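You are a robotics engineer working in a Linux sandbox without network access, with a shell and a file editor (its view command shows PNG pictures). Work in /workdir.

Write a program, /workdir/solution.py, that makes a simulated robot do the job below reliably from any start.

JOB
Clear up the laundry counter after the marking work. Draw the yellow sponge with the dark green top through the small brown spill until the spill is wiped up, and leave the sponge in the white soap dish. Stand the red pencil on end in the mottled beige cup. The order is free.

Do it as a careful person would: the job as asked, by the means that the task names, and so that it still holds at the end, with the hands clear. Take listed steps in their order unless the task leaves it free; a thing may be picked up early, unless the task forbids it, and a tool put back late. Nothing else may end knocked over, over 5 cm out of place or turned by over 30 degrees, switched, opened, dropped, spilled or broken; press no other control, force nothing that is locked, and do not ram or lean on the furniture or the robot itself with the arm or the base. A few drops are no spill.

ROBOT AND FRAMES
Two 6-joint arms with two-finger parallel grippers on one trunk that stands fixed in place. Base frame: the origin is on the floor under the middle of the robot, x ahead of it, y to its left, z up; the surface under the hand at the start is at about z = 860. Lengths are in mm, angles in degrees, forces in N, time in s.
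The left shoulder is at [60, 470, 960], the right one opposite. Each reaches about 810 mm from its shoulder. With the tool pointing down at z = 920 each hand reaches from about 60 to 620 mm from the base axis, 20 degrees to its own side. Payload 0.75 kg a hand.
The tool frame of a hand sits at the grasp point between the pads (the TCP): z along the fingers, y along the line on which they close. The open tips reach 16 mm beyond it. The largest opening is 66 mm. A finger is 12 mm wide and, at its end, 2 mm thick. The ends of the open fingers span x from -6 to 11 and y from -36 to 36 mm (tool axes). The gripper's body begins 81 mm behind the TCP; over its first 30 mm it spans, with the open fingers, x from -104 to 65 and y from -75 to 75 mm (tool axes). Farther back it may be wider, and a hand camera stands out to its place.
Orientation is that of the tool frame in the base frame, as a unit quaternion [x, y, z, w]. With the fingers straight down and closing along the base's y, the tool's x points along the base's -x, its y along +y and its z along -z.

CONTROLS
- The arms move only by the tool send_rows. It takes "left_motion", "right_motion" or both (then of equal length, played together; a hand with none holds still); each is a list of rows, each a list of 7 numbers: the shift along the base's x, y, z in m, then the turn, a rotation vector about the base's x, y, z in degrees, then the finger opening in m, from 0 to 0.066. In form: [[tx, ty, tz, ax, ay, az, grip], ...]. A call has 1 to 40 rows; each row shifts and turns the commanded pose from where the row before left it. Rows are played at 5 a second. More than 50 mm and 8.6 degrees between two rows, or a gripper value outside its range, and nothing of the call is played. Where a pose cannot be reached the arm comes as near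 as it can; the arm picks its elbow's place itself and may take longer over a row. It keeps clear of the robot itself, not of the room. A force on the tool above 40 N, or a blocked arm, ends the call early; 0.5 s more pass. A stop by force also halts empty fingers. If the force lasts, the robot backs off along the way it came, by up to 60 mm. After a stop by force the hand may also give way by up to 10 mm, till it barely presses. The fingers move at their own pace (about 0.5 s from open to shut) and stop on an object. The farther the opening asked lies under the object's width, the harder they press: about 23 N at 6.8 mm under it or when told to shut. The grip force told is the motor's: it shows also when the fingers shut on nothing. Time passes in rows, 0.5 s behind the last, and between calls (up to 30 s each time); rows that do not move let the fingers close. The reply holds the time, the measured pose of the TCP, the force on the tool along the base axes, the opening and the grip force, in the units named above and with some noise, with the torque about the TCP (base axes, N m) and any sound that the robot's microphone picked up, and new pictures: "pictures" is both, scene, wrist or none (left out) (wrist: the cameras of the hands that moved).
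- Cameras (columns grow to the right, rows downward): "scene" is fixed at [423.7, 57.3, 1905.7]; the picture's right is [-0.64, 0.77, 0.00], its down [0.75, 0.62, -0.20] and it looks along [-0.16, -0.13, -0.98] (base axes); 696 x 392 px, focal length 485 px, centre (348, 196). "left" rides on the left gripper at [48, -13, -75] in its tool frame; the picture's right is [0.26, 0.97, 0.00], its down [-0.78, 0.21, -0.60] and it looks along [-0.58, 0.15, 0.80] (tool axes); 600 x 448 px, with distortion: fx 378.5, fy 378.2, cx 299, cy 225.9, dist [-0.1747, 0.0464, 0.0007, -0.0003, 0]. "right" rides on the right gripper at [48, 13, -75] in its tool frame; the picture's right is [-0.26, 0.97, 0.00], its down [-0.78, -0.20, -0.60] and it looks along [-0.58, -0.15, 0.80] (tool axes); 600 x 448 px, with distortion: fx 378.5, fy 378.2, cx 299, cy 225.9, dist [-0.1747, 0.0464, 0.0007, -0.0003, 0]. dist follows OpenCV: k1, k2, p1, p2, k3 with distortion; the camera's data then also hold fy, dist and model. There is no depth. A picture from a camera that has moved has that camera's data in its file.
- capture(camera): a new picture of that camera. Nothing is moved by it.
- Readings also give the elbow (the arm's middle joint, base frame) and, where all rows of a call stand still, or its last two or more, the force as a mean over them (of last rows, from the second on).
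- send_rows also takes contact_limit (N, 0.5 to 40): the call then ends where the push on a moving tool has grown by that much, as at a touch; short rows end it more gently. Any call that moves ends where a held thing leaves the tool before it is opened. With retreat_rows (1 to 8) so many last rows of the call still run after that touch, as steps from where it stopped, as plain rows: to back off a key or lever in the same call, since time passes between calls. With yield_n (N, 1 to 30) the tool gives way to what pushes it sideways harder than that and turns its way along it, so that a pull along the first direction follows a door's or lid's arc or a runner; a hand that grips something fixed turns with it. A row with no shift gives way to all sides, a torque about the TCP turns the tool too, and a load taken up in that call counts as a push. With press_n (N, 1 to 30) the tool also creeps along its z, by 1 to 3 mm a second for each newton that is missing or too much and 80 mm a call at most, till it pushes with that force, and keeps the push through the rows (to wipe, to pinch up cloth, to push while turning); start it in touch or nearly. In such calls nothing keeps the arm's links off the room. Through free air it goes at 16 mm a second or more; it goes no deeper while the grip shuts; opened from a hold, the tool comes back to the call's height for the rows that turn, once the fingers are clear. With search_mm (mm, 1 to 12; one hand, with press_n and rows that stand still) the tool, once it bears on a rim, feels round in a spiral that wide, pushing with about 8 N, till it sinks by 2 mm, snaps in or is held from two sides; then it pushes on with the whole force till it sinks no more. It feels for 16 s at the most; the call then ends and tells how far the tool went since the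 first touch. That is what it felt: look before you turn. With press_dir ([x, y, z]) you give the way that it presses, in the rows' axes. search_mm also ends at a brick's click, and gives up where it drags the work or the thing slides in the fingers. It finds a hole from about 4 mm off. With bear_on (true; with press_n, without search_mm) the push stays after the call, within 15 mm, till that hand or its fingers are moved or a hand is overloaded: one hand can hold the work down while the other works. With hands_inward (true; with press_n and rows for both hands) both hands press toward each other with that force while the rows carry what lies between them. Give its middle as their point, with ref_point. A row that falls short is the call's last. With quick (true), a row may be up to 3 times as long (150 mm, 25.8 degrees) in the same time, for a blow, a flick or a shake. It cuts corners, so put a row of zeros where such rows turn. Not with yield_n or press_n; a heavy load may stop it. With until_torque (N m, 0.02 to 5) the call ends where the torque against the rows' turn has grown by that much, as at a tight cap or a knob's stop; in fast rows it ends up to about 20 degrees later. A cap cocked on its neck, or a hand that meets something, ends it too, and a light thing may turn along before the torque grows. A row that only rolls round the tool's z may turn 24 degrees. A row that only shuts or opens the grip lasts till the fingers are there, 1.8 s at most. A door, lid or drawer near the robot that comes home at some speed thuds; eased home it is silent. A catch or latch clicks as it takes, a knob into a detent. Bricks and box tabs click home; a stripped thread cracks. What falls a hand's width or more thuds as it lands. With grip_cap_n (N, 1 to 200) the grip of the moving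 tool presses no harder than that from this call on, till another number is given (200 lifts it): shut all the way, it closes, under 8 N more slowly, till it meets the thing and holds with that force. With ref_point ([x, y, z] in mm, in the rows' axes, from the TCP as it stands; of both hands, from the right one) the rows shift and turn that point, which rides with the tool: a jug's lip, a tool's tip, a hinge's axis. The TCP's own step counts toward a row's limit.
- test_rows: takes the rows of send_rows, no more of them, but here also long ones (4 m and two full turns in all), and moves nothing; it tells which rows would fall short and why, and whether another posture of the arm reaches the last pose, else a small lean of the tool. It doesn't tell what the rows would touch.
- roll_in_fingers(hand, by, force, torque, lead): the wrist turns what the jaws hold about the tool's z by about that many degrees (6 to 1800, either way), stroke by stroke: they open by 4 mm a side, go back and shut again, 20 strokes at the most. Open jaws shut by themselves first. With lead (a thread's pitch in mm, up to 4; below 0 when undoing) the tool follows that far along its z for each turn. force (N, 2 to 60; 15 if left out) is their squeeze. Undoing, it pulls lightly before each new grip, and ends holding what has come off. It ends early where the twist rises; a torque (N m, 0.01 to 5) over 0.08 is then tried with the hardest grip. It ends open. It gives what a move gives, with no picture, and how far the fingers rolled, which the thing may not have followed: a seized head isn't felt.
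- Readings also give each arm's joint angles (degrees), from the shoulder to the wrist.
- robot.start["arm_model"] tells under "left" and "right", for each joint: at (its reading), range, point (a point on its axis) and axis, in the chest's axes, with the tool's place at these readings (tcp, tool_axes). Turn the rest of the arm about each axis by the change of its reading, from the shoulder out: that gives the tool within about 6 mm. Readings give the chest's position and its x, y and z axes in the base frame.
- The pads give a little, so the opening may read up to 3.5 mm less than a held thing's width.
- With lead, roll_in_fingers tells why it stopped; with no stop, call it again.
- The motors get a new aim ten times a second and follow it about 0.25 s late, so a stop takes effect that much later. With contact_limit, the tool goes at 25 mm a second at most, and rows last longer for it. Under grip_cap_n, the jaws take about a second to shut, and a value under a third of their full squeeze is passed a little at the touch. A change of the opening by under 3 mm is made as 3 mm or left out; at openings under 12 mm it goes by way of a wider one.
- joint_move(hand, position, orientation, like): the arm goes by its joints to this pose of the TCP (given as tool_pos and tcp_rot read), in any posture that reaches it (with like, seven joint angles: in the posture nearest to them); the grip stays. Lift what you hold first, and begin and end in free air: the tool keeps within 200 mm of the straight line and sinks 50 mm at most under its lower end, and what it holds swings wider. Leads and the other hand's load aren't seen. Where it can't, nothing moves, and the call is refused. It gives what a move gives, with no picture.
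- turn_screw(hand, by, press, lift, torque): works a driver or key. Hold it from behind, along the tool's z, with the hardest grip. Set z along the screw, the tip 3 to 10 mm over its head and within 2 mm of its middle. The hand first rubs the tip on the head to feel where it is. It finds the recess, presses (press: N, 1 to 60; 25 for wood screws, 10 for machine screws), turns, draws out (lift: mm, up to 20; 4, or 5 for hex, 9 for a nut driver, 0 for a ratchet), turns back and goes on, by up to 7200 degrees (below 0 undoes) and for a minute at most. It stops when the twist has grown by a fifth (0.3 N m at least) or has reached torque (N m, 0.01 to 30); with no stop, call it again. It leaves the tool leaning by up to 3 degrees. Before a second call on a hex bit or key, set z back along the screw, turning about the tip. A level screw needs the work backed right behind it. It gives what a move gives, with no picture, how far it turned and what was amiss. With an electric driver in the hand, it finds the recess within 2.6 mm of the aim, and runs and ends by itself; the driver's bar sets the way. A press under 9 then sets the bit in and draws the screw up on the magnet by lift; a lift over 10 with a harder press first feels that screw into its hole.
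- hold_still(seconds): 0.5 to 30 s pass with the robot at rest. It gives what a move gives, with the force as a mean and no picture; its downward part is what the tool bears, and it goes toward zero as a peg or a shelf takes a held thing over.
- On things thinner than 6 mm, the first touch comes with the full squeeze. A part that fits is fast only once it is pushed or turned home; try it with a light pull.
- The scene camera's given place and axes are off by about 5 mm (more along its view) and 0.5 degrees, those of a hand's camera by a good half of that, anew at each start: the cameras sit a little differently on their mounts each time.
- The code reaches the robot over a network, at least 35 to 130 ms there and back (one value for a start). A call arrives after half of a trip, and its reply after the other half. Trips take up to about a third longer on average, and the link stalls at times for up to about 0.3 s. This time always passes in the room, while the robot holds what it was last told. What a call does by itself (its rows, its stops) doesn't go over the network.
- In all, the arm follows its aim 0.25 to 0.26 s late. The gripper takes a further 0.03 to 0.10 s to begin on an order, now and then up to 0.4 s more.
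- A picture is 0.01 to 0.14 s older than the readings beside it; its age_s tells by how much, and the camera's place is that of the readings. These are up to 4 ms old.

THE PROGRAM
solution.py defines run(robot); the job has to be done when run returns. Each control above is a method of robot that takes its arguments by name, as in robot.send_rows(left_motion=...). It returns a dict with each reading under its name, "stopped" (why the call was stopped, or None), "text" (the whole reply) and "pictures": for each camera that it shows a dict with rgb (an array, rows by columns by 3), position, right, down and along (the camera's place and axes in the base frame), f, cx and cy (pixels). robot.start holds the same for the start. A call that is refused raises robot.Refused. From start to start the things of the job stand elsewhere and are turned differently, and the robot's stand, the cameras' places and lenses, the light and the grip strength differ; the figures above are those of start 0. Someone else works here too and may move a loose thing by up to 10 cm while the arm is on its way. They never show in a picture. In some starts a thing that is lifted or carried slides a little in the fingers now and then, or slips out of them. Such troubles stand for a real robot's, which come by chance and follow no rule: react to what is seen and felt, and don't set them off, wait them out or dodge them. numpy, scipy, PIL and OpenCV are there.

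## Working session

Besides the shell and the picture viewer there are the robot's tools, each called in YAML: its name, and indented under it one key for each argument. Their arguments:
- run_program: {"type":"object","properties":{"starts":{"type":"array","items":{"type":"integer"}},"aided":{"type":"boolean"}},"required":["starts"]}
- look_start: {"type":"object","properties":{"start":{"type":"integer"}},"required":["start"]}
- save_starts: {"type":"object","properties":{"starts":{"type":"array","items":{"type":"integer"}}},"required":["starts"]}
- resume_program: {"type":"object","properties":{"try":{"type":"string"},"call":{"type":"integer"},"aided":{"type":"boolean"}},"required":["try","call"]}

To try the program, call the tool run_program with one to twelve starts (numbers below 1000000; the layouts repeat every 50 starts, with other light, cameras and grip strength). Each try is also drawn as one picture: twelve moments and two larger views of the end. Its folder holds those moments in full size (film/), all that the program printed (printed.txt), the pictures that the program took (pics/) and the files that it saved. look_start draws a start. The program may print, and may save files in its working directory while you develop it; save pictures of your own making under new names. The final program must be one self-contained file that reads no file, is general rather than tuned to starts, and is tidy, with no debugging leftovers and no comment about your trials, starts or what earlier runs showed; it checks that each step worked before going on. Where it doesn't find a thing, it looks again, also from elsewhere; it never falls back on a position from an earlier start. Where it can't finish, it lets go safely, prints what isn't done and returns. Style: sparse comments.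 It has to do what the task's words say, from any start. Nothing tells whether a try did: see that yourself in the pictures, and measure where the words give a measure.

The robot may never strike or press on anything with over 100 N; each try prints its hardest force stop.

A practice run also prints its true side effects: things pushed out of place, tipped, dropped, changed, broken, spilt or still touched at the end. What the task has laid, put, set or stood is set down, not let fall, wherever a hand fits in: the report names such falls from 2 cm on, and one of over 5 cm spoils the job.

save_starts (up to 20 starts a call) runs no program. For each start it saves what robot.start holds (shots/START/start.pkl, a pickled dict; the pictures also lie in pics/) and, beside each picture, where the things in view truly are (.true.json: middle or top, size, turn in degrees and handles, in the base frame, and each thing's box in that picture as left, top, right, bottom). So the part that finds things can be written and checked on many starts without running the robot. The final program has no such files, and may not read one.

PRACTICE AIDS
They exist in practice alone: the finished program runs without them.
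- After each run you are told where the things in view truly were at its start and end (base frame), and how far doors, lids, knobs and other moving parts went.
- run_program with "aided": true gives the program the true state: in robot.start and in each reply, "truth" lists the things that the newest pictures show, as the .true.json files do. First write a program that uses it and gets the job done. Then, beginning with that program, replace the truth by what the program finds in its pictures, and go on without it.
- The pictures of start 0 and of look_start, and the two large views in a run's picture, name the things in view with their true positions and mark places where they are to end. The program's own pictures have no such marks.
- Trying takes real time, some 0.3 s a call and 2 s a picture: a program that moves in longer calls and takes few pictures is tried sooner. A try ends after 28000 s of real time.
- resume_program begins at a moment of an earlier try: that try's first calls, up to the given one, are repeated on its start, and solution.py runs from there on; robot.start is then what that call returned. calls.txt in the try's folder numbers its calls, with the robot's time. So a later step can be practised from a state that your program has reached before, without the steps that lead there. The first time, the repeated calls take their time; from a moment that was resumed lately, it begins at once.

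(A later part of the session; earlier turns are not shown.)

```bash
cd /workdir && ls && wc -l src/*.py && cat build.sh && cat exp/e22.py
```

```text
__pycache__
a1.py
a10.py
a2.py
a3.py
a4.py
a5.py
a6.py
a7.py
a8.py
a9.py
b1.py
b2.py
build.sh
c1.py
c2.py
d1.py
ev.py
exp
f1.py
f2.py
f3.py
g1.py
g2.py
g3.py
h1.py
h2.py
k.py
k2.py
kin.py
lib.py
m.py
mkresume.py
montage.py
mz.py
n.sh
o1.py
p1.py
p2.py
pics
plot.py
pnp.py
q1.py
q2.py
runs
s1.py
s2.py
s3.py
s4.py
s5.py
shots
solution.py
src
start0
t1.py
t2.py
tmp
tr.py
u1.py
u2.py
u3.py
u4.py
v.py
w1.py
w2.py
w3.py
w4.py
w5.py
w6.py
w7.py
w8.py
w9.py
x1.py
x2.py
x3.py
x4.py
x5.py
x6.py
x7.py
   93 src/a_geom.py
   95 src/b_view.py
  200 src/c_find.py
  293 src/d_hand.py
  291 src/e_fit.py
  195 src/f_counter.py
  406 src/g_sponge.py
  195 src/h_pencil.py
   32 src/w_run.py
 1800 total
#!/bin/bash
cd /workdir; cat src/[a-w]_*.py "$@" > solution.py; python3 -m py_compile solution.py && wc -l solution.py


def _run(robot):
    robot,C=resumed(robot)
    try:
        C.survey(); print({k:v and (v.xy,v.yaw) for k,v in C.things.items()})
        print(see_to(Stowing(Sponge(C))))
    finally: robot.save()
def run(robot): _run(robot)
```

```bash
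cd /workdir && cat src/a_geom.py src/b_view.py src/c_find.py
```

```text
"""Wipe the spill with the sponge, leave it in the soap dish, and stand the pencil in the cup."""
import copy
import itertools

import cv2
import numpy as np
from scipy import ndimage
from scipy.optimize import least_squares
from scipy.spatial.transform import Rotation

TABLE = 860.0
UP = np.array([0.0, 0.0, 1.0])
DOWN = np.diag([-1.0, 1.0, -1.0])
OPEN = 66.0
TIP = 16.0


def first(option):
    return option[0]


def turn(vector):
    return Rotation.from_rotvec(np.asarray(vector, float), degrees=True).as_matrix()


def turn_of(matrix):
    return Rotation.from_matrix(matrix).as_rotvec(degrees=True)


def wrap(angle, period=360.0):
    return (angle + period / 2) % period - period / 2


def heading(vector):
    return float(np.degrees(np.arctan2(vector[1], vector[0])))


def toward(yaw):
    return np.array([np.cos(np.radians(yaw)), np.sin(np.radians(yaw)), 0.0])


def at(xy, z):
    return np.array([xy[0], xy[1], z], float)


def attitude(yaw, pitch=0.0):
    """Fingers down, the camera facing yaw; pitch swings the fingers toward yaw."""
    return turn([0, 0, yaw]) @ turn([0, -pitch, 0]) @ DOWN


def yaw_pitch(rot):
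    yaw = heading(rot[:, 1]) - 90
    return yaw, float(np.degrees(np.arctan2(rot[:, 2] @ toward(yaw), -rot[2, 2])))


class Kinematics:
    def __init__(self, model, chest):
        self.used = [i for i, (low, high) in enumerate(model["range"]) if high > low]
        self.zero, self.limits, points, axes = (
            np.array(model[key], float)[self.used] for key in ("at", "range", "point", "axis"))
        self.points = points + chest
        self.axes = axes / np.linalg.norm(axes, axis=1, keepdims=True)
        self.tcp = np.array(model["tcp"]) + chest
        self.rot = Rotation.from_matrix(np.array(model["tool_axes"]).T).as_matrix()

    def forward(self, joints):
        rot, shift, points, axes = np.eye(3), np.zeros(3), [], []
        steps = turn(self.axes * (joints - self.zero)[:, None])
        for point, axis, step in zip(self.points, self.axes, steps):
            points.append(rot @ point + shift)
            axes.append(rot @ axis)
            shift = shift + rot @ (point - step @ point)
            rot = rot @ step
        tcp, axes = rot @ self.tcp + shift, np.array(axes)
        jacobian = np.vstack([np.radians(np.cross(axes, tcp - np.array(points)).T), axes.T])
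        return tcp, rot @ self.rot, jacobian

    def inverse(self, pos, rot, joints):
        """The joint angles for a pose, found from a nearby posture, or None."""
        joints = np.array(joints, float)
        for _ in range(25):
            tcp, now, jacobian = self.forward(joints)
            miss = np.r_[pos - tcp, turn_of(rot @ now.T)]
            if np.abs(miss).max() < 0.02:
                return joints
            step = np.linalg.solve(jacobian.T @ jacobian + 1e-3 * np.eye(6), jacobian.T @ miss)
            joints += step * min(1.0, 20 / np.abs(step).max())
        return None

    def margin(self, joints):
        if joints is None:
            return -1.0
        return float(min((joints - self.limits[:, 0]).min(), (self.limits[:, 1] - joints).min()))


def tones(rgb):
    """Log red/green, log green/blue and log brightness, relative to the counter's wood."""
    log = np.log(rgb.astype(np.float32) + 6)
    tone = np.dstack([log[..., 0] - log[..., 1], log[..., 1] - log[..., 2], log[..., 1]])
    red, yellow, light = np.moveaxis(tone, 2, 0)
    wood = (red > 0.06) & (red < 0.36) & (yellow > 0.19) & (yellow < 0.55) & (light > 4.4)
    usual = np.median(tone[wood], axis=0) if wood.mean() > 0.02 else [0.15, 0.31, 5.0]
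    return tone - np.float32(usual)


def ramp(value, zero, one):
    return np.clip((value - zero) / (one - zero), 0, 1)


def sample(image, uv, border=0.0):
    uv = np.float32(uv)
    return cv2.remap(image, uv[..., 0], uv[..., 1], cv2.INTER_LINEAR, borderValue=(border,) * 3)


class View:
    """A picture with its camera's pose."""

    def __init__(self, picture, rot=None, pos=None):
        self.rgb = picture["rgb"]
        self.tone = tones(self.rgb)
        self.focal = np.array([picture["f"], picture.get("fy", picture["f"])])
        self.centre = np.array([picture["cx"], picture["cy"]])
        self.dist = np.array(picture.get("dist", np.zeros(5)), float)
        axes = np.array([picture["right"], picture["down"], picture["along"]], float).T
        self.rot = Rotation.from_matrix(axes).as_matrix() if rot is None else rot
        self.pos = np.array(picture["position"], float) if pos is None else pos
        self.free = np.ones(self.rgb.shape[:2], np.float32)

    def project(self, points, rot=None, pos=None):
        rot, pos = (self.rot, self.pos) if rot is None else (rot, pos)
        local = (np.asarray(points, float) - pos) @ rot
        depth = np.maximum(local[..., 2], 1e-3 + 0.2 * np.abs(local[..., :2]).max(-1))
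        x, y = local[..., 0] / depth, local[..., 1] / depth
        k1, k2, p1, p2, k3 = self.dist
        r = x * x + y * y
        gain = 1 + r * (k1 + r * (k2 + r * k3))
        return self.centre + self.focal * np.stack(
            [x * gain + 2 * p1 * x * y + p2 * (r + 2 * x * x),
             y * gain + p1 * (r + 2 * y * y) + 2 * p2 * x * y], -1)

    def rays(self, uv):
        flat = ((np.asarray(uv, float) - self.centre) / self.focal).reshape(-1, 1, 2)
        flat = cv2.undistortPointsIter(flat, np.eye(3), self.dist, None, None, (3, 30, 1e-8))[:, 0]
        return np.c_[flat, np.ones(len(flat))] @ self.rot.T

    def hit(self, uv, z):
        rays = self.rays(uv)
        return self.pos + rays * (z - self.pos[2]) / np.minimum(rays[:, 2:], -1e-3)


def edge_offsets(score, free, uv, normals, reach):
    """Along each normal, where score falls most steeply, and by how much."""
    steps = np.arange(-reach - 2, reach + 3)
    line = uv[:, None] + steps[None, :, None] * normals[:, None]
    profile, seen = sample(score, line), sample(free, line) > 0.99
    fall = (profile[:, :-4] + profile[:, 1:-3] - profile[:, 3:-1] - profile[:, 4:]) / 2
    fall *= seen[:, :-4] & seen[:, 4:]
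    best = np.clip(np.argmax(fall * (1 - 0.3 * np.abs(steps[2:-2]) / reach), 1), 1, 2 * reach - 1)
    before, peak, after = (fall[np.arange(len(uv)), best + k] for k in (-1, 0, 1))
    nudge = np.clip(0.5 * (after - before) / np.maximum(2 * peak - before - after, 1e-6), -1, 1)
    return best - reach + nudge, peak * (before > 0) * (after > 0)


def fit_outline(outline, start, spread, stages, free, used=True):
    """Fit the parameters of outline(x) -> (points, points just outside) to edges, in stages of (score, reach).

    Returns them with the share of visible points that lie on an edge, and those edges' summed strength."""
    x, spread = np.array(start, float), np.array(spread, float)
    for score, reach in stages:
        uv, outside = outline(x)
        normals = (outside - uv) / np.linalg.norm(outside - uv, axis=1, keepdims=True)
        offset, strength = edge_offsets(np.float32(score), free, uv, normals, reach)
        good = (strength > 0.09) & used
        if good.sum() < 8:
            return x, 0.0, 0
        edges, weight = uv + normals * offset[:, None], np.minimum(strength[good], 0.6)

        def misses(x):
            return ((outline(x)[0] - edges) * normals).sum(1)[good]

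        def residuals(x):
            miss = misses(x)
            return np.r_[weight * miss / (1 + (miss / (0.3 * reach)) ** 2) ** 0.35, (x - start) / spread]

        x = least_squares(residuals, x, x_scale=spread, max_nfev=8).x
    close = np.abs(misses(x)) < 2 * reach / 3
    visible = (sample(free, uv[None])[0] > 0.99) & used
    return x, close.sum() / max(1, visible.sum()), weight[close].sum()


CELL = 2.0
CORNER = np.array([200.0, -500.0])
GRID = CORNER + CELL * np.dstack(np.mgrid[:290, :510])

SPONGE = (47.5, 32.5, 7.0)  # half length, half width, corner radius
SPONGE_TOP = TABLE + 32
DISH = (55.0, 40.0, 20.0)
DISH_TOP = TABLE + 16
PENCIL_HALF, PAINT_HALF, PENCIL_RADIUS = 65.0, 51.0, 4.5
CUP_RADIUS, CUP_INSIDE, CUP_TOP, CUP_FLOOR = 35.5, 31.5, TABLE + 90, TABLE + 7


class Thing:
    def __init__(self, xy, yaw=0.0, score=1.0):
        self.xy, self.yaw, self.score = np.array(xy[:2], float), float(yaw), float(score)

    def local(self, xy):
        return (np.asarray(xy)[..., :2] - self.xy) @ turn([0, 0, self.yaw])[:2, :2]


def cells_of(points):
    return tuple(np.clip(np.int32((points[:, :2] - CORNER) / CELL), 0, np.array(GRID.shape[:2]) - 1).T)


def box_distance(local, shape):
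    """Signed distance from a rounded rectangle."""
    over = np.abs(local) - np.array(shape[:2]) + shape[2]
    return np.linalg.norm(np.maximum(over, 0), axis=-1) + np.minimum(over.max(-1), 0) - shape[2]


def green(tone):
    return ramp(tone[..., 0], -0.3, -0.8) * ramp(tone[..., 1], -0.25, 0.0)


def greenish(tone):
    """Dark green, also where it is seen at a slant and looks pale."""
    return (ramp(tone[..., 0] - 0.5 * np.minimum(tone[..., 1], 0), -0.13, -0.38)
            * ramp(tone[..., 2] + 1.5 * np.minimum(tone[..., 1], 0.25), 0.14, -0.04))


def deep_green(tone):
    """Tells the sponge from a green cloth in shadow."""
    return greenish(tone) * ramp(tone[..., 2] + 3 * (tone[..., 0] + tone[..., 1]), -1.6, -2.6)


def grey(tone):
    return ramp(tone[..., 1], -0.05, -0.19) * ramp(np.abs(tone[..., 0] + 0.12), 0.26, 0.16)


def white(tone):
    return grey(tone) * ramp(tone[..., 2], -1.2, -0.6)


def red(tone):
    return ramp(tone[..., 0] - 0.55 * np.maximum(tone[..., 1], 0), 0.2, 0.55)


def brown(tone):
    return ramp(tone[..., 1], 0.25, 0.6) * ramp(tone[..., 0], 0.12, 0.3) * (1 - red(tone))


def wooden(tone):
    """Bare counter, in light or in shadow."""
    shade = np.clip(-tone[..., 2], 0, 1.2)
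    return (ramp(np.abs(tone[..., 0] - 0.06 * shade), 0.2, 0.12)
            * ramp(np.abs(tone[..., 1] - 0.07 * shade - 0.03), 0.24, 0.15)
            * ramp(tone[..., 2], -2.2, -1.7))


def from_above(view, score, z):
    """score and the seen area, resampled onto the counter's grid at height z."""
    uv = view.project(np.dstack([GRID, np.full(GRID.shape[:2], z)]))
    seen = np.float32(sample(view.free, uv) > 0.99)
    return sample(np.float32(score), uv) * seen, seen


def best_box(view, score, z, shape, inner, outer, allowed, step=6, in_view=0.0):
    """The best place for a rounded rectangle with score in the band inner and none in outer."""
    score, seen = from_above(view, score, z)
    reach = int((np.hypot(*shape[:2]) + outer[1]) / CELL) + 1
    offsets = CELL * np.dstack(np.mgrid[-reach:reach + 1, -reach:reach + 1])
    best = Thing((0, 0), 0, -1)
    for yaw in range(0, 180, step):
        distance = box_distance(Thing((0, 0), yaw).local(offsets), shape)
        means = []
        for (low, high), least in ((inner, 0.8), (outer, 0.3)):
            kernel = np.float32((distance > low) & (distance <= high))
            total, share = (cv2.filter2D(image, -1, kernel / kernel.sum(), borderType=cv2.BORDER_CONSTANT)
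                            for image in (score, seen))
            means.append(total / np.maximum(share, least))
        fit = (means[0] - 1.3 * means[1] - 1.5 * np.maximum(in_view - share, 0)) * allowed
        cell = np.unravel_index(np.argmax(fit), fit.shape)
        if fit[cell] > best.score:
            best = Thing(GRID[cell], yaw, fit[cell])
    return best


def region(near=None, radius=160.0):
    inside = (GRID[..., 0] > 240) & (GRID[..., 0] < 730) & (np.abs(GRID[..., 1]) < 470)
    return inside if near is None else inside & (np.linalg.norm(GRID - near, axis=2) < radius)


def find_sponge(view, allowed):
    allowed = allowed & (GRID[..., 1] < 330)
    found = best_box(view, green(view.tone), SPONGE_TOP, SPONGE, (-99, -2), (4, 12), allowed)
    return found if found.score > 0.55 else None


def find_dish(view, allowed):
    found = best_box(view, white(view.tone), DISH_TOP - 4, DISH, (-99, -2), (4, 12), allowed, in_view=0.85)
    return found if found.score > 0.55 else None


def find_pencil(view, allowed):
    score = red(view.tone)
    shape, allowed = (PAINT_HALF, 3.0, 0.0), allowed & (GRID[..., 1] > GRID[..., 0] - 650)
    found = best_box(view, score, TABLE + PENCIL_RADIUS, shape, (-99, 0), (6, 12), allowed, 4)
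    if found.score < 0.35:
        return None
    weight = from_above(view, score, TABLE + PENCIL_RADIUS)[0]
    weight *= box_distance(found.local(GRID), (PAINT_HALF + 15, 10.0, 0.0)) < 0
    points, weight = GRID[weight > 0.3], weight[weight > 0.3]
    middle = np.average(points, 0, weight)
    axis = np.linalg.eigh(np.cov(points.T, aweights=weight))[1][:, 1]
    ends = np.percentile((points - middle) @ axis, [1, 99])
    return Thing(middle + axis * ends.mean(), heading(axis), found.score)


def ring(radius, count=48):
    angles = np.linspace(0, 2 * np.pi, count, endpoint=False)
    return radius * np.c_[np.cos(angles), np.sin(angles)]


def cup_outline(view, xy, rot=None, pos=None):
    """Points on the cup's silhouette, and points just outside them."""
    eye = view.pos if pos is None else pos
    normals = ring(1.0)
    facing = normals @ (eye[:2] - xy) > CUP_RADIUS
    z = np.where(facing, TABLE + 2, CUP_TOP)
    radius = np.where(facing, CUP_RADIUS - 1.5, CUP_RADIUS)[:, None]
    return [view.project(np.c_[xy + normals * (radius + out), z], rot, pos) for out in (0, 1)]


def find_cup(view, allowed):
    """A pale ring at the rim's height, round a darker inside, on a grey body that stands on wood."""
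    light, seen = from_above(view, view.tone[..., 2], CUP_TOP)
    pale = from_above(view, white(view.tone), CUP_TOP)[0]
    votes = np.zeros_like(light)
    for normal in ring(1.0, 32):
        def shifted(image, radius):
            shift = np.float32([[1, 0, -normal[1] * radius / CELL], [0, 1, -normal[0] * radius / CELL]])
            return cv2.warpAffine(image, shift, image.shape[::-1])
        rim = np.maximum(shifted(light, CUP_RADIUS - 1), shifted(light, CUP_RADIUS - 3))
        rise = ramp(rim - shifted(light, CUP_RADIUS - 8), 0.0, 0.2) * shifted(seen, CUP_RADIUS - 8)
        votes += rise * shifted(pale, CUP_RADIUS - 2) / 32
    votes *= allowed
    peaks = np.argwhere((votes == ndimage.maximum_filter(votes, 9)) & (votes > 0.2))
    best, body, wood = None, np.float32(1 - wooden(view.tone)), np.float32(wooden(view.tone))
    for cell in sorted(map(tuple, peaks), key=lambda c: -votes[c])[:12]:
        near = tuple(slice(max(c - 2, 0), c + 3) for c in cell)
        weight = np.maximum(votes[near] - 0.7 * votes[cell], 0).ravel()
        xy = np.average(GRID[near].reshape(-1, 2), 0, weight)
        edge, outside = cup_outline(view, xy)
        filled = sample(body, (edge - 5 * (outside - edge))[None]).mean()
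        alone = sample(wood, (edge + 7 * (outside - edge))[None]).mean()
        score = votes[cell] * (0.4 + 0.6 * filled) * (0.4 + 0.6 * alone)
        if score > 0.3 and (best is None or score > best.score):
            best = Thing(xy, 0, score)
    return best


def find_spill(view, allowed, least=250.0):
    """The grid points of the largest brown patch that lies on wood, or None."""
    wet = (from_above(view, brown(view.tone), TABLE)[0] > 0.5) & allowed
    wood = from_above(view, wooden(view.tone), TABLE)[0]
    labels, count = ndimage.label(ndimage.binary_opening(wet))
    best = None
    for label in range(1, count + 1):
        patch = labels == label
        area = patch.sum() * CELL ** 2
        if least < area < 12000 and (best is None or patch.sum() > len(best)):
            around = ndimage.binary_dilation(patch, iterations=5) & ~ndimage.binary_dilation(patch, iterations=2)
            if wood[around].mean() > 0.65:
                best = GRID[patch]
    return best


def residue(view, spill):
    """The points of a spill that still look browner than the wood round about, and of any patch nearby."""
    tone, middle, cells = view.tone, spill.mean(0), cells_of(spill)
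    stain = from_above(view, tone[..., 0] + tone[..., 1] + 0.13 * np.minimum(tone[..., 2], 0), TABLE)[0]
    wood = from_above(view, wooden(tone), TABLE)[0] > 0.5
    if wood[cells].mean() < 0.7:
        return spill
    left = spill[cv2.GaussianBlur(stain, (0, 0), 1.0)[cells] > np.median(stain[region(middle, 80) & wood]) + 0.25]
    patch = find_spill(view, region(middle, 110), 30)
    left = left if patch is None else np.vstack([left, patch])
    return left if len(left) > 3 else left[:0]
```

```bash
cd /workdir && cat src/d_hand.py
```

```text
ARM, WRIST = 604.0, 200.0  # from the shoulder to the wrist, and from there to the grasp point
STRETCH = 575.0  # in a straighter arm the joints' friction alone may read as an overload
LEAST_BEND = 12.0
FINGERTIP = np.array([8.0, 0.0, TIP])
SOFTNESS = np.array([0.3, 0.4, 0.15, 1.5, 0.6, 0.0])  # degrees per N m, for each joint
FRICTION = np.array([[-0.4, -3.3, -2.1, -0.1, -0.3, 0], [0.4, 1.8, 1.6, 0.1, 0.3, 0]])  # N m
FRICTION_PER_MM = np.array([[0, -0.006, 0, 0, 0, 0], [0, 0.002, 0, 0, 0, 0]])


class Trouble(Exception):
    """A step did not go as planned."""


def finger_outline(view, rot, pos):
    """Points on the silhouette of the open fingertips in a hand's picture, and points just outside."""
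    front, back, outer = np.array([[8.1, 33, TIP], [-1.6, 33, TIP], [8.1, 35.4, TIP]])
    edges = ((outer + [5.9, 11.5, -28], outer), (front, back), (back, back + [-10.1, 2.8, -28]))
    steps = np.linspace(0.1, 0.9, 12)[:, None]
    points, outside = [], []
    for side in (1, -1):
        for start, end in edges:
            uv = view.project((start + (end - start) * steps) * [1, side, 1], rot, pos)
            along = (uv[-1] - uv[0]) / np.linalg.norm(uv[-1] - uv[0])
            points.append(uv)
            outside.append(uv + side * np.array([-along[1], along[0]]))
    return np.vstack(points), np.vstack(outside)


def block(xs, ys, zs):
    """Points that fill a box."""
    axes = [np.linspace(low, high, int((high - low) / 28) + 2) for low, high in (xs, ys, zs)]
    return np.stack(np.meshgrid(*axes), -1).reshape(-1, 3)


BODY = np.vstack([block((-28, 28), (-76, 76), (-108, -81)), block((38, 66), (-26, 26), (-98, -68)),
                  block((-120, -40), (-26, 26), (-140, -90)), block((-45, 45), (-45, 45), (-245, -130))])


def fingers(opening):
    sections = (((-2, 8), (0, 3), TIP), ((-7, 11), (0, 8), 2), ((-12, 14), (0, 14), -12), ((-28, 28), (0, 27), -42))
    return np.array([(x, side * (opening / 2 + y), z)
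                     for xs, ys, z in sections for x in xs for y in ys for side in (1, -1)])


def hull(pos, rot, opening, load=()):
    """Points all over the gripper and what it holds."""
    return pos + np.vstack([BODY, fingers(opening), *load]) @ rot.T


class Hand:
    def __init__(self, robot, side, readings):
        self.robot, self.side, self.readings = robot, side, readings
        self.kin = Kinematics(robot.start["arm_model"][side], np.array(robot.start["chest position"]))
        self.shoulder = self.kin.points[1]
        self.grip, self.load, self.most_stretch = OPEN, [], STRETCH
        self.tilt, self.lift = np.eye(3), 0.0  # how the hand truly lies against its readings
        self.lens = View(robot.start["pictures"][side])
        self.eye_rot, self.eye_pos = self.rot.T @ self.lens.rot, (self.lens.pos - self.pos) @ self.rot

    def read(self, name):
        return np.array(self.readings[f"{self.side}_{name}"], float)

    @property
    def pos(self):
        return self.read("tool_pos") + self.lift * UP

    @property
    def rot(self):
        return self.tilt @ Rotation.from_quat(self.read("tcp_rot")).as_matrix()

    def solve(self, pos, rot, joints):
        return self.kin.inverse(pos - self.lift * UP, self.tilt.T @ rot, joints)

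    @property
    def joints(self):
        rough = self.read("joint angles")[self.kin.used]
        fine = self.solve(self.pos, self.rot, rough)
        return rough if fine is None else fine

    @property
    def width(self):
        return float(self.read("gripper_width"))

    @property
    def holds(self):
        return self.read("gripper_force") > 1.5 and self.width > 3

    def outward(self, pos):
        return heading(np.asarray(pos)[:2] - self.shoulder[:2])

    def posture(self, pos, rot):
        """The joint angles for a pose with the elbow up and the wrist bent forward, or None."""
        wrist = pos - WRIST * rot[:, 2]
        span = wrist - self.shoulder
        if np.linalg.norm(span) > ARM - 7:
            return None
        slope = np.degrees(np.arctan2(np.hypot(*span[:2]), span[2]))
        bend = np.degrees(np.arccos(np.linalg.norm(span) / ARM))
        rest = attitude(self.outward(wrist), 180 - slope - bend).T @ rot
        sign = self.kin.axes[0, 2]
        return self.solve(pos, rot, [sign * self.outward(wrist), slope - bend - 11, 2 * bend + 11,
                                     sign * heading(rest[:, 2]), np.degrees(np.arccos(np.clip(rest[2, 2], -1, 1))),
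                                     sign * heading(rest[2] * [-1, 1, 0])])

    def stretch(self, pos, rot):
        return np.linalg.norm(pos - WRIST * rot[:, 2] - self.shoulder)

    def bend(self, pos, rot, extra=0.0):
        """The wrist's bend in a pose; zero where that is out of reach."""
        joints = self.posture(pos, rot) if self.stretch(pos, rot) <= self.most_stretch + extra else None
        return joints[4] if self.kin.margin(joints) > 2 else 0.0

    def reaches(self, pos, rot):
        return self.bend(pos, rot) > LEAST_BEND

    def lean_to_reach(self, pos, rot, pivot, most=40):
        """The least outward lean about pivot that brings a pose within reach, and that pose; or None."""
        for lean in range(0, most + 1, 4):
            swing = turn(-lean * toward(self.outward(pivot) + 90))
            pose = pivot + swing @ (pos - pivot), swing @ rot
            if self.reaches(*pose):
                return lean, pose
        return None

    def above(self, pos, rot, rise):
        found = self.lean_to_reach(pos + rise * UP, rot, pos + rise * UP)
        if not found:
            raise Trouble("a place is out of reach")
        return found[1]

    def sweep(self, postures):
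        """Poses on the way through postures, with the joints turning evenly."""
        poses = []
        for start, end in zip([self.joints] + postures, postures):
            speeds = [self.kin.forward(joints)[2] @ (end - start) for joints in np.linspace(start, end, 5)]
            count = max(max(np.linalg.norm(s[:3]) / 30, np.linalg.norm(s[3:]) / 6, 1) for s in speeds)
            for joints in np.linspace(start, end, int(np.ceil(count)) + 1)[1:]:
                pos, rot, _ = self.kin.forward(joints)
                poses.append((pos + self.lift * UP, self.tilt @ rot))
        return poses

    def line(self, stops, step):
        """Poses on the straight way through stops."""
        poses = []
        for (pos, rot), (next_pos, next_rot) in zip([(self.pos, self.rot)] + stops, stops):
            spin = turn_of(next_rot @ rot.T)
            count = int(max(np.linalg.norm(next_pos - pos) / step, np.linalg.norm(spin) / 6)) + 1
            poses += [(pos + (next_pos - pos) * k, turn(spin * k) @ rot) for k in np.arange(1, count + 1) / count]
        return poses

    def strain(self):
        """How far each joint trails its command, and how far it does so when sliding back or forth."""
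        tcp, rot, jacobian = self.kin.forward(self.joints)
        force, lever = self.read("ft_force"), WRIST * rot[:, 2]
        torque = np.degrees(jacobian[:3]).T @ force + jacobian[3:].T @ (
            1000 * self.read("wrist_torque") - np.cross(lever, force))
        stretch = np.linalg.norm((tcp - lever - self.shoulder)[:2]) - 390
        return -torque / 1000 * SOFTNESS, *((FRICTION + stretch * FRICTION_PER_MM) * SOFTNESS)

    def rows_for(self, poses):
        """Rows through as many poses as one call takes, each joint led by its friction."""
        rows, joints, (lag, low, high) = [], self.joints, self.strain()
        pos, rot, _ = self.kin.forward(joints + lag)
        for count, pose in enumerate(poses, 1):
            last, joints = joints, self.solve(*pose, joints)
            if joints is None:
                raise Trouble("a pose is out of reach")
            step = joints - last
            edge = np.where(step > 0, np.maximum(lag, high), np.minimum(lag, low))
            lag = lag + (edge - lag) * np.minimum(np.abs(step) / 0.15, 1)
            next_pos, next_rot, _ = self.kin.forward(joints + lag)
            shift, spin = next_pos - pos, turn_of(next_rot @ rot.T)
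            parts = int(max(np.linalg.norm(shift) / 48, np.linalg.norm(spin) / 8.3)) + 1
            rows += [[*(shift / 1000 / parts), *(spin / parts), self.grip / 1000]] * parts
            pos, rot = next_pos, next_rot
            if len(rows) > 34:
                break
        return rows[:40], count

    def play(self, poses, **options):
        """Move through poses; the reason for an early stop, or None."""
        for _ in range(12):
            rows, count = self.rows_for(poses)
            stopped = self.send(rows, **options)
            if stopped and ("left the tool" not in stopped or self.load and not self.holds):
                return stopped
            if stopped:  # soft foam sets that stop off without leaving the fingers
                count = np.argmin([np.linalg.norm(pos - self.pos) + 3 * np.linalg.norm(turn_of(rot @ self.rot.T))
                                   for pos, rot in poses[:count]])
            poses = poses[count:]
            if not poses:
                return None
        return "the move did not come to its end"

    def send(self, rows, **options):
        try:
            reply = self.robot.send_rows(**{f"{self.side}_motion": np.array(rows, float).tolist()}, **options)
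        except self.robot.Refused as refusal:
            raise Trouble(f"a move was refused ({refusal})") from refusal
        self.readings.update(reply)
        if "passed its limit" in (reply["stopped"] or "") and self.stretch(self.pos, self.rot) > STRETCH - 20:
            self.most_stretch = max(self.most_stretch - 6, STRETCH - 24)
        return reply["stopped"]

    def rest(self, rows=1, rise=0.0, **options):
        return self.send([[0, 0, rise / rows / 1000, 0, 0, 0, self.grip / 1000]] * rows, **options)

    def go(self, pos, rot=None, step=30.0, **options):
        return self.play(self.line([(pos, self.rot if rot is None else rot)], step), **options)

    def settle(self, pos, rot, tolerance=1.5, tries=6):
        """Work off what the joints' friction and sag leave of a move."""
        for _ in range(tries):
            if np.linalg.norm(pos - self.pos) < tolerance and np.linalg.norm(turn_of(rot @ self.rot.T)) < 1.5:
                break
            self.go(pos, rot)

    def touch_down(self, pos, rot):
        """Aim a little under a surface; the soft joints make a light touch of that."""
        self.settle(*self.above(pos, rot, 20), tolerance=2.5, tries=3)
        for beyond in (8, 14, 20, 26):
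            self.go(pos - beyond * UP, rot, step=6)
            short = self.pos[2] - pos[2] + beyond
            if short > 10:
                self.rest(rise=short - 8)
            if short > 4:
                return
        raise Trouble("the fingers did not touch down")

    def set_grip(self, opening, rows=2, **options):
        self.grip = float(opening)
        return self.rest(rows, **options)

    def look(self):
        self.rest(pictures="wrist")
        view = View(self.readings["pictures"][self.side], self.rot @ self.eye_rot, self.pos + self.rot @ self.eye_pos)
        view.free = self.past_fingers(self.width)
        return view

    def sees(self, points, pos, rot, margin):
        """Whether the camera would show all points from a pose, and nearly all past the open fingers."""
        uv = self.lens.project(points, rot @ self.eye_rot, pos + rot @ self.eye_pos)
        inside = (uv > margin).all() and (uv < np.array(self.lens.rgb.shape[1::-1]) - margin).all()
        return inside and sample(self.past_fingers(OPEN), uv[None]).mean() > 0.85

    def adopt(self, sighting, top):
        """Correct the hand's tilt and height by a thing known to lie level at top, and return that thing."""
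        fix = turn(-sighting.tilt)
        centre = self.pos + fix @ (sighting.centre - self.pos)
        self.tilt, self.lift = fix @ self.tilt, self.lift + top - centre[2]
        return Thing(centre, sighting.yaw)

    def past_fingers(self, opening):
        free = np.full(self.lens.rgb.shape[:2], 255, np.uint8)
        blade = [(8.1, 0, TIP), (-1.6, 0, TIP), (8.1, 2.4, TIP), (19, 24, -36), (19, 0, -36), (-21, 0, -36)]
        root = [(x, y, z) for x in (-28, 28) for y in (0, 27) for z in (-38, -50)]
        for side in (1, -1):
            for corners in (np.array(blade), np.array(root)):
                points = np.vstack([corners * k + corner * (1 - k) for corner in corners for k in (0.25, 0.5, 1)])
                uv = self.lens.project((points + [0, opening / 2, 0]) * [1, side, 1], self.eye_rot, self.eye_pos)
                cv2.fillConvexPoly(free, cv2.convexHull(np.int32(uv)), 0)
        return np.float32(cv2.erode(free, np.ones((9, 9))) > 0)

    def hide(self, view):
        """Mark what this arm covers in another camera's picture."""
        wrist, elbow = self.pos - WRIST * self.rot[:, 2], self.read("elbow")
        cube = block((-45, 45), (-45, 45), (-45, 45))
        parts = (hull(self.pos, self.rot, self.width, self.load), np.vstack([wrist + cube, elbow + cube]),
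                 np.vstack([elbow + cube, self.shoulder + cube]))
        for points in parts:
            cv2.fillConvexPoly(view.free, cv2.convexHull(np.int32(view.project(points))), 0)

    def calibrate(self, views):
        """Find where the camera sits from the open fingertips, the only dark thing common to all views."""
        view = views[0]
        dark = ramp(np.max([v.rgb.max(2) for v in views], 0).astype(np.float32), 170, 30)
        soft = cv2.GaussianBlur(dark, (0, 0), 2)

        def contrast(pos):
            uv, outside = finger_outline(view, self.eye_rot, pos)
            normals = 4 * (outside - uv)
            return (sample(soft, (uv - normals)[None]) - sample(soft, (uv + normals)[None])).mean()

        shifts = np.arange(-9, 9.1, 1.5)
        rough = max((self.eye_pos + self.eye_rot @ [a, b, 0] for a in shifts for b in shifts), key=contrast)
        x, share, _ = fit_outline(
            lambda x: finger_outline(view, self.eye_rot @ turn(x[3:]), rough + x[:3]), np.zeros(6),
            [4, 4, 4, 0.3, 0.3, 0.3], [(dark, reach) for reach in (10, 5, 3)], np.ones_like(dark))
        if share > 0.6:
            self.eye_pos, self.eye_rot = rough + x[:3], self.eye_rot @ turn(x[3:])
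        return share > 0.6
```

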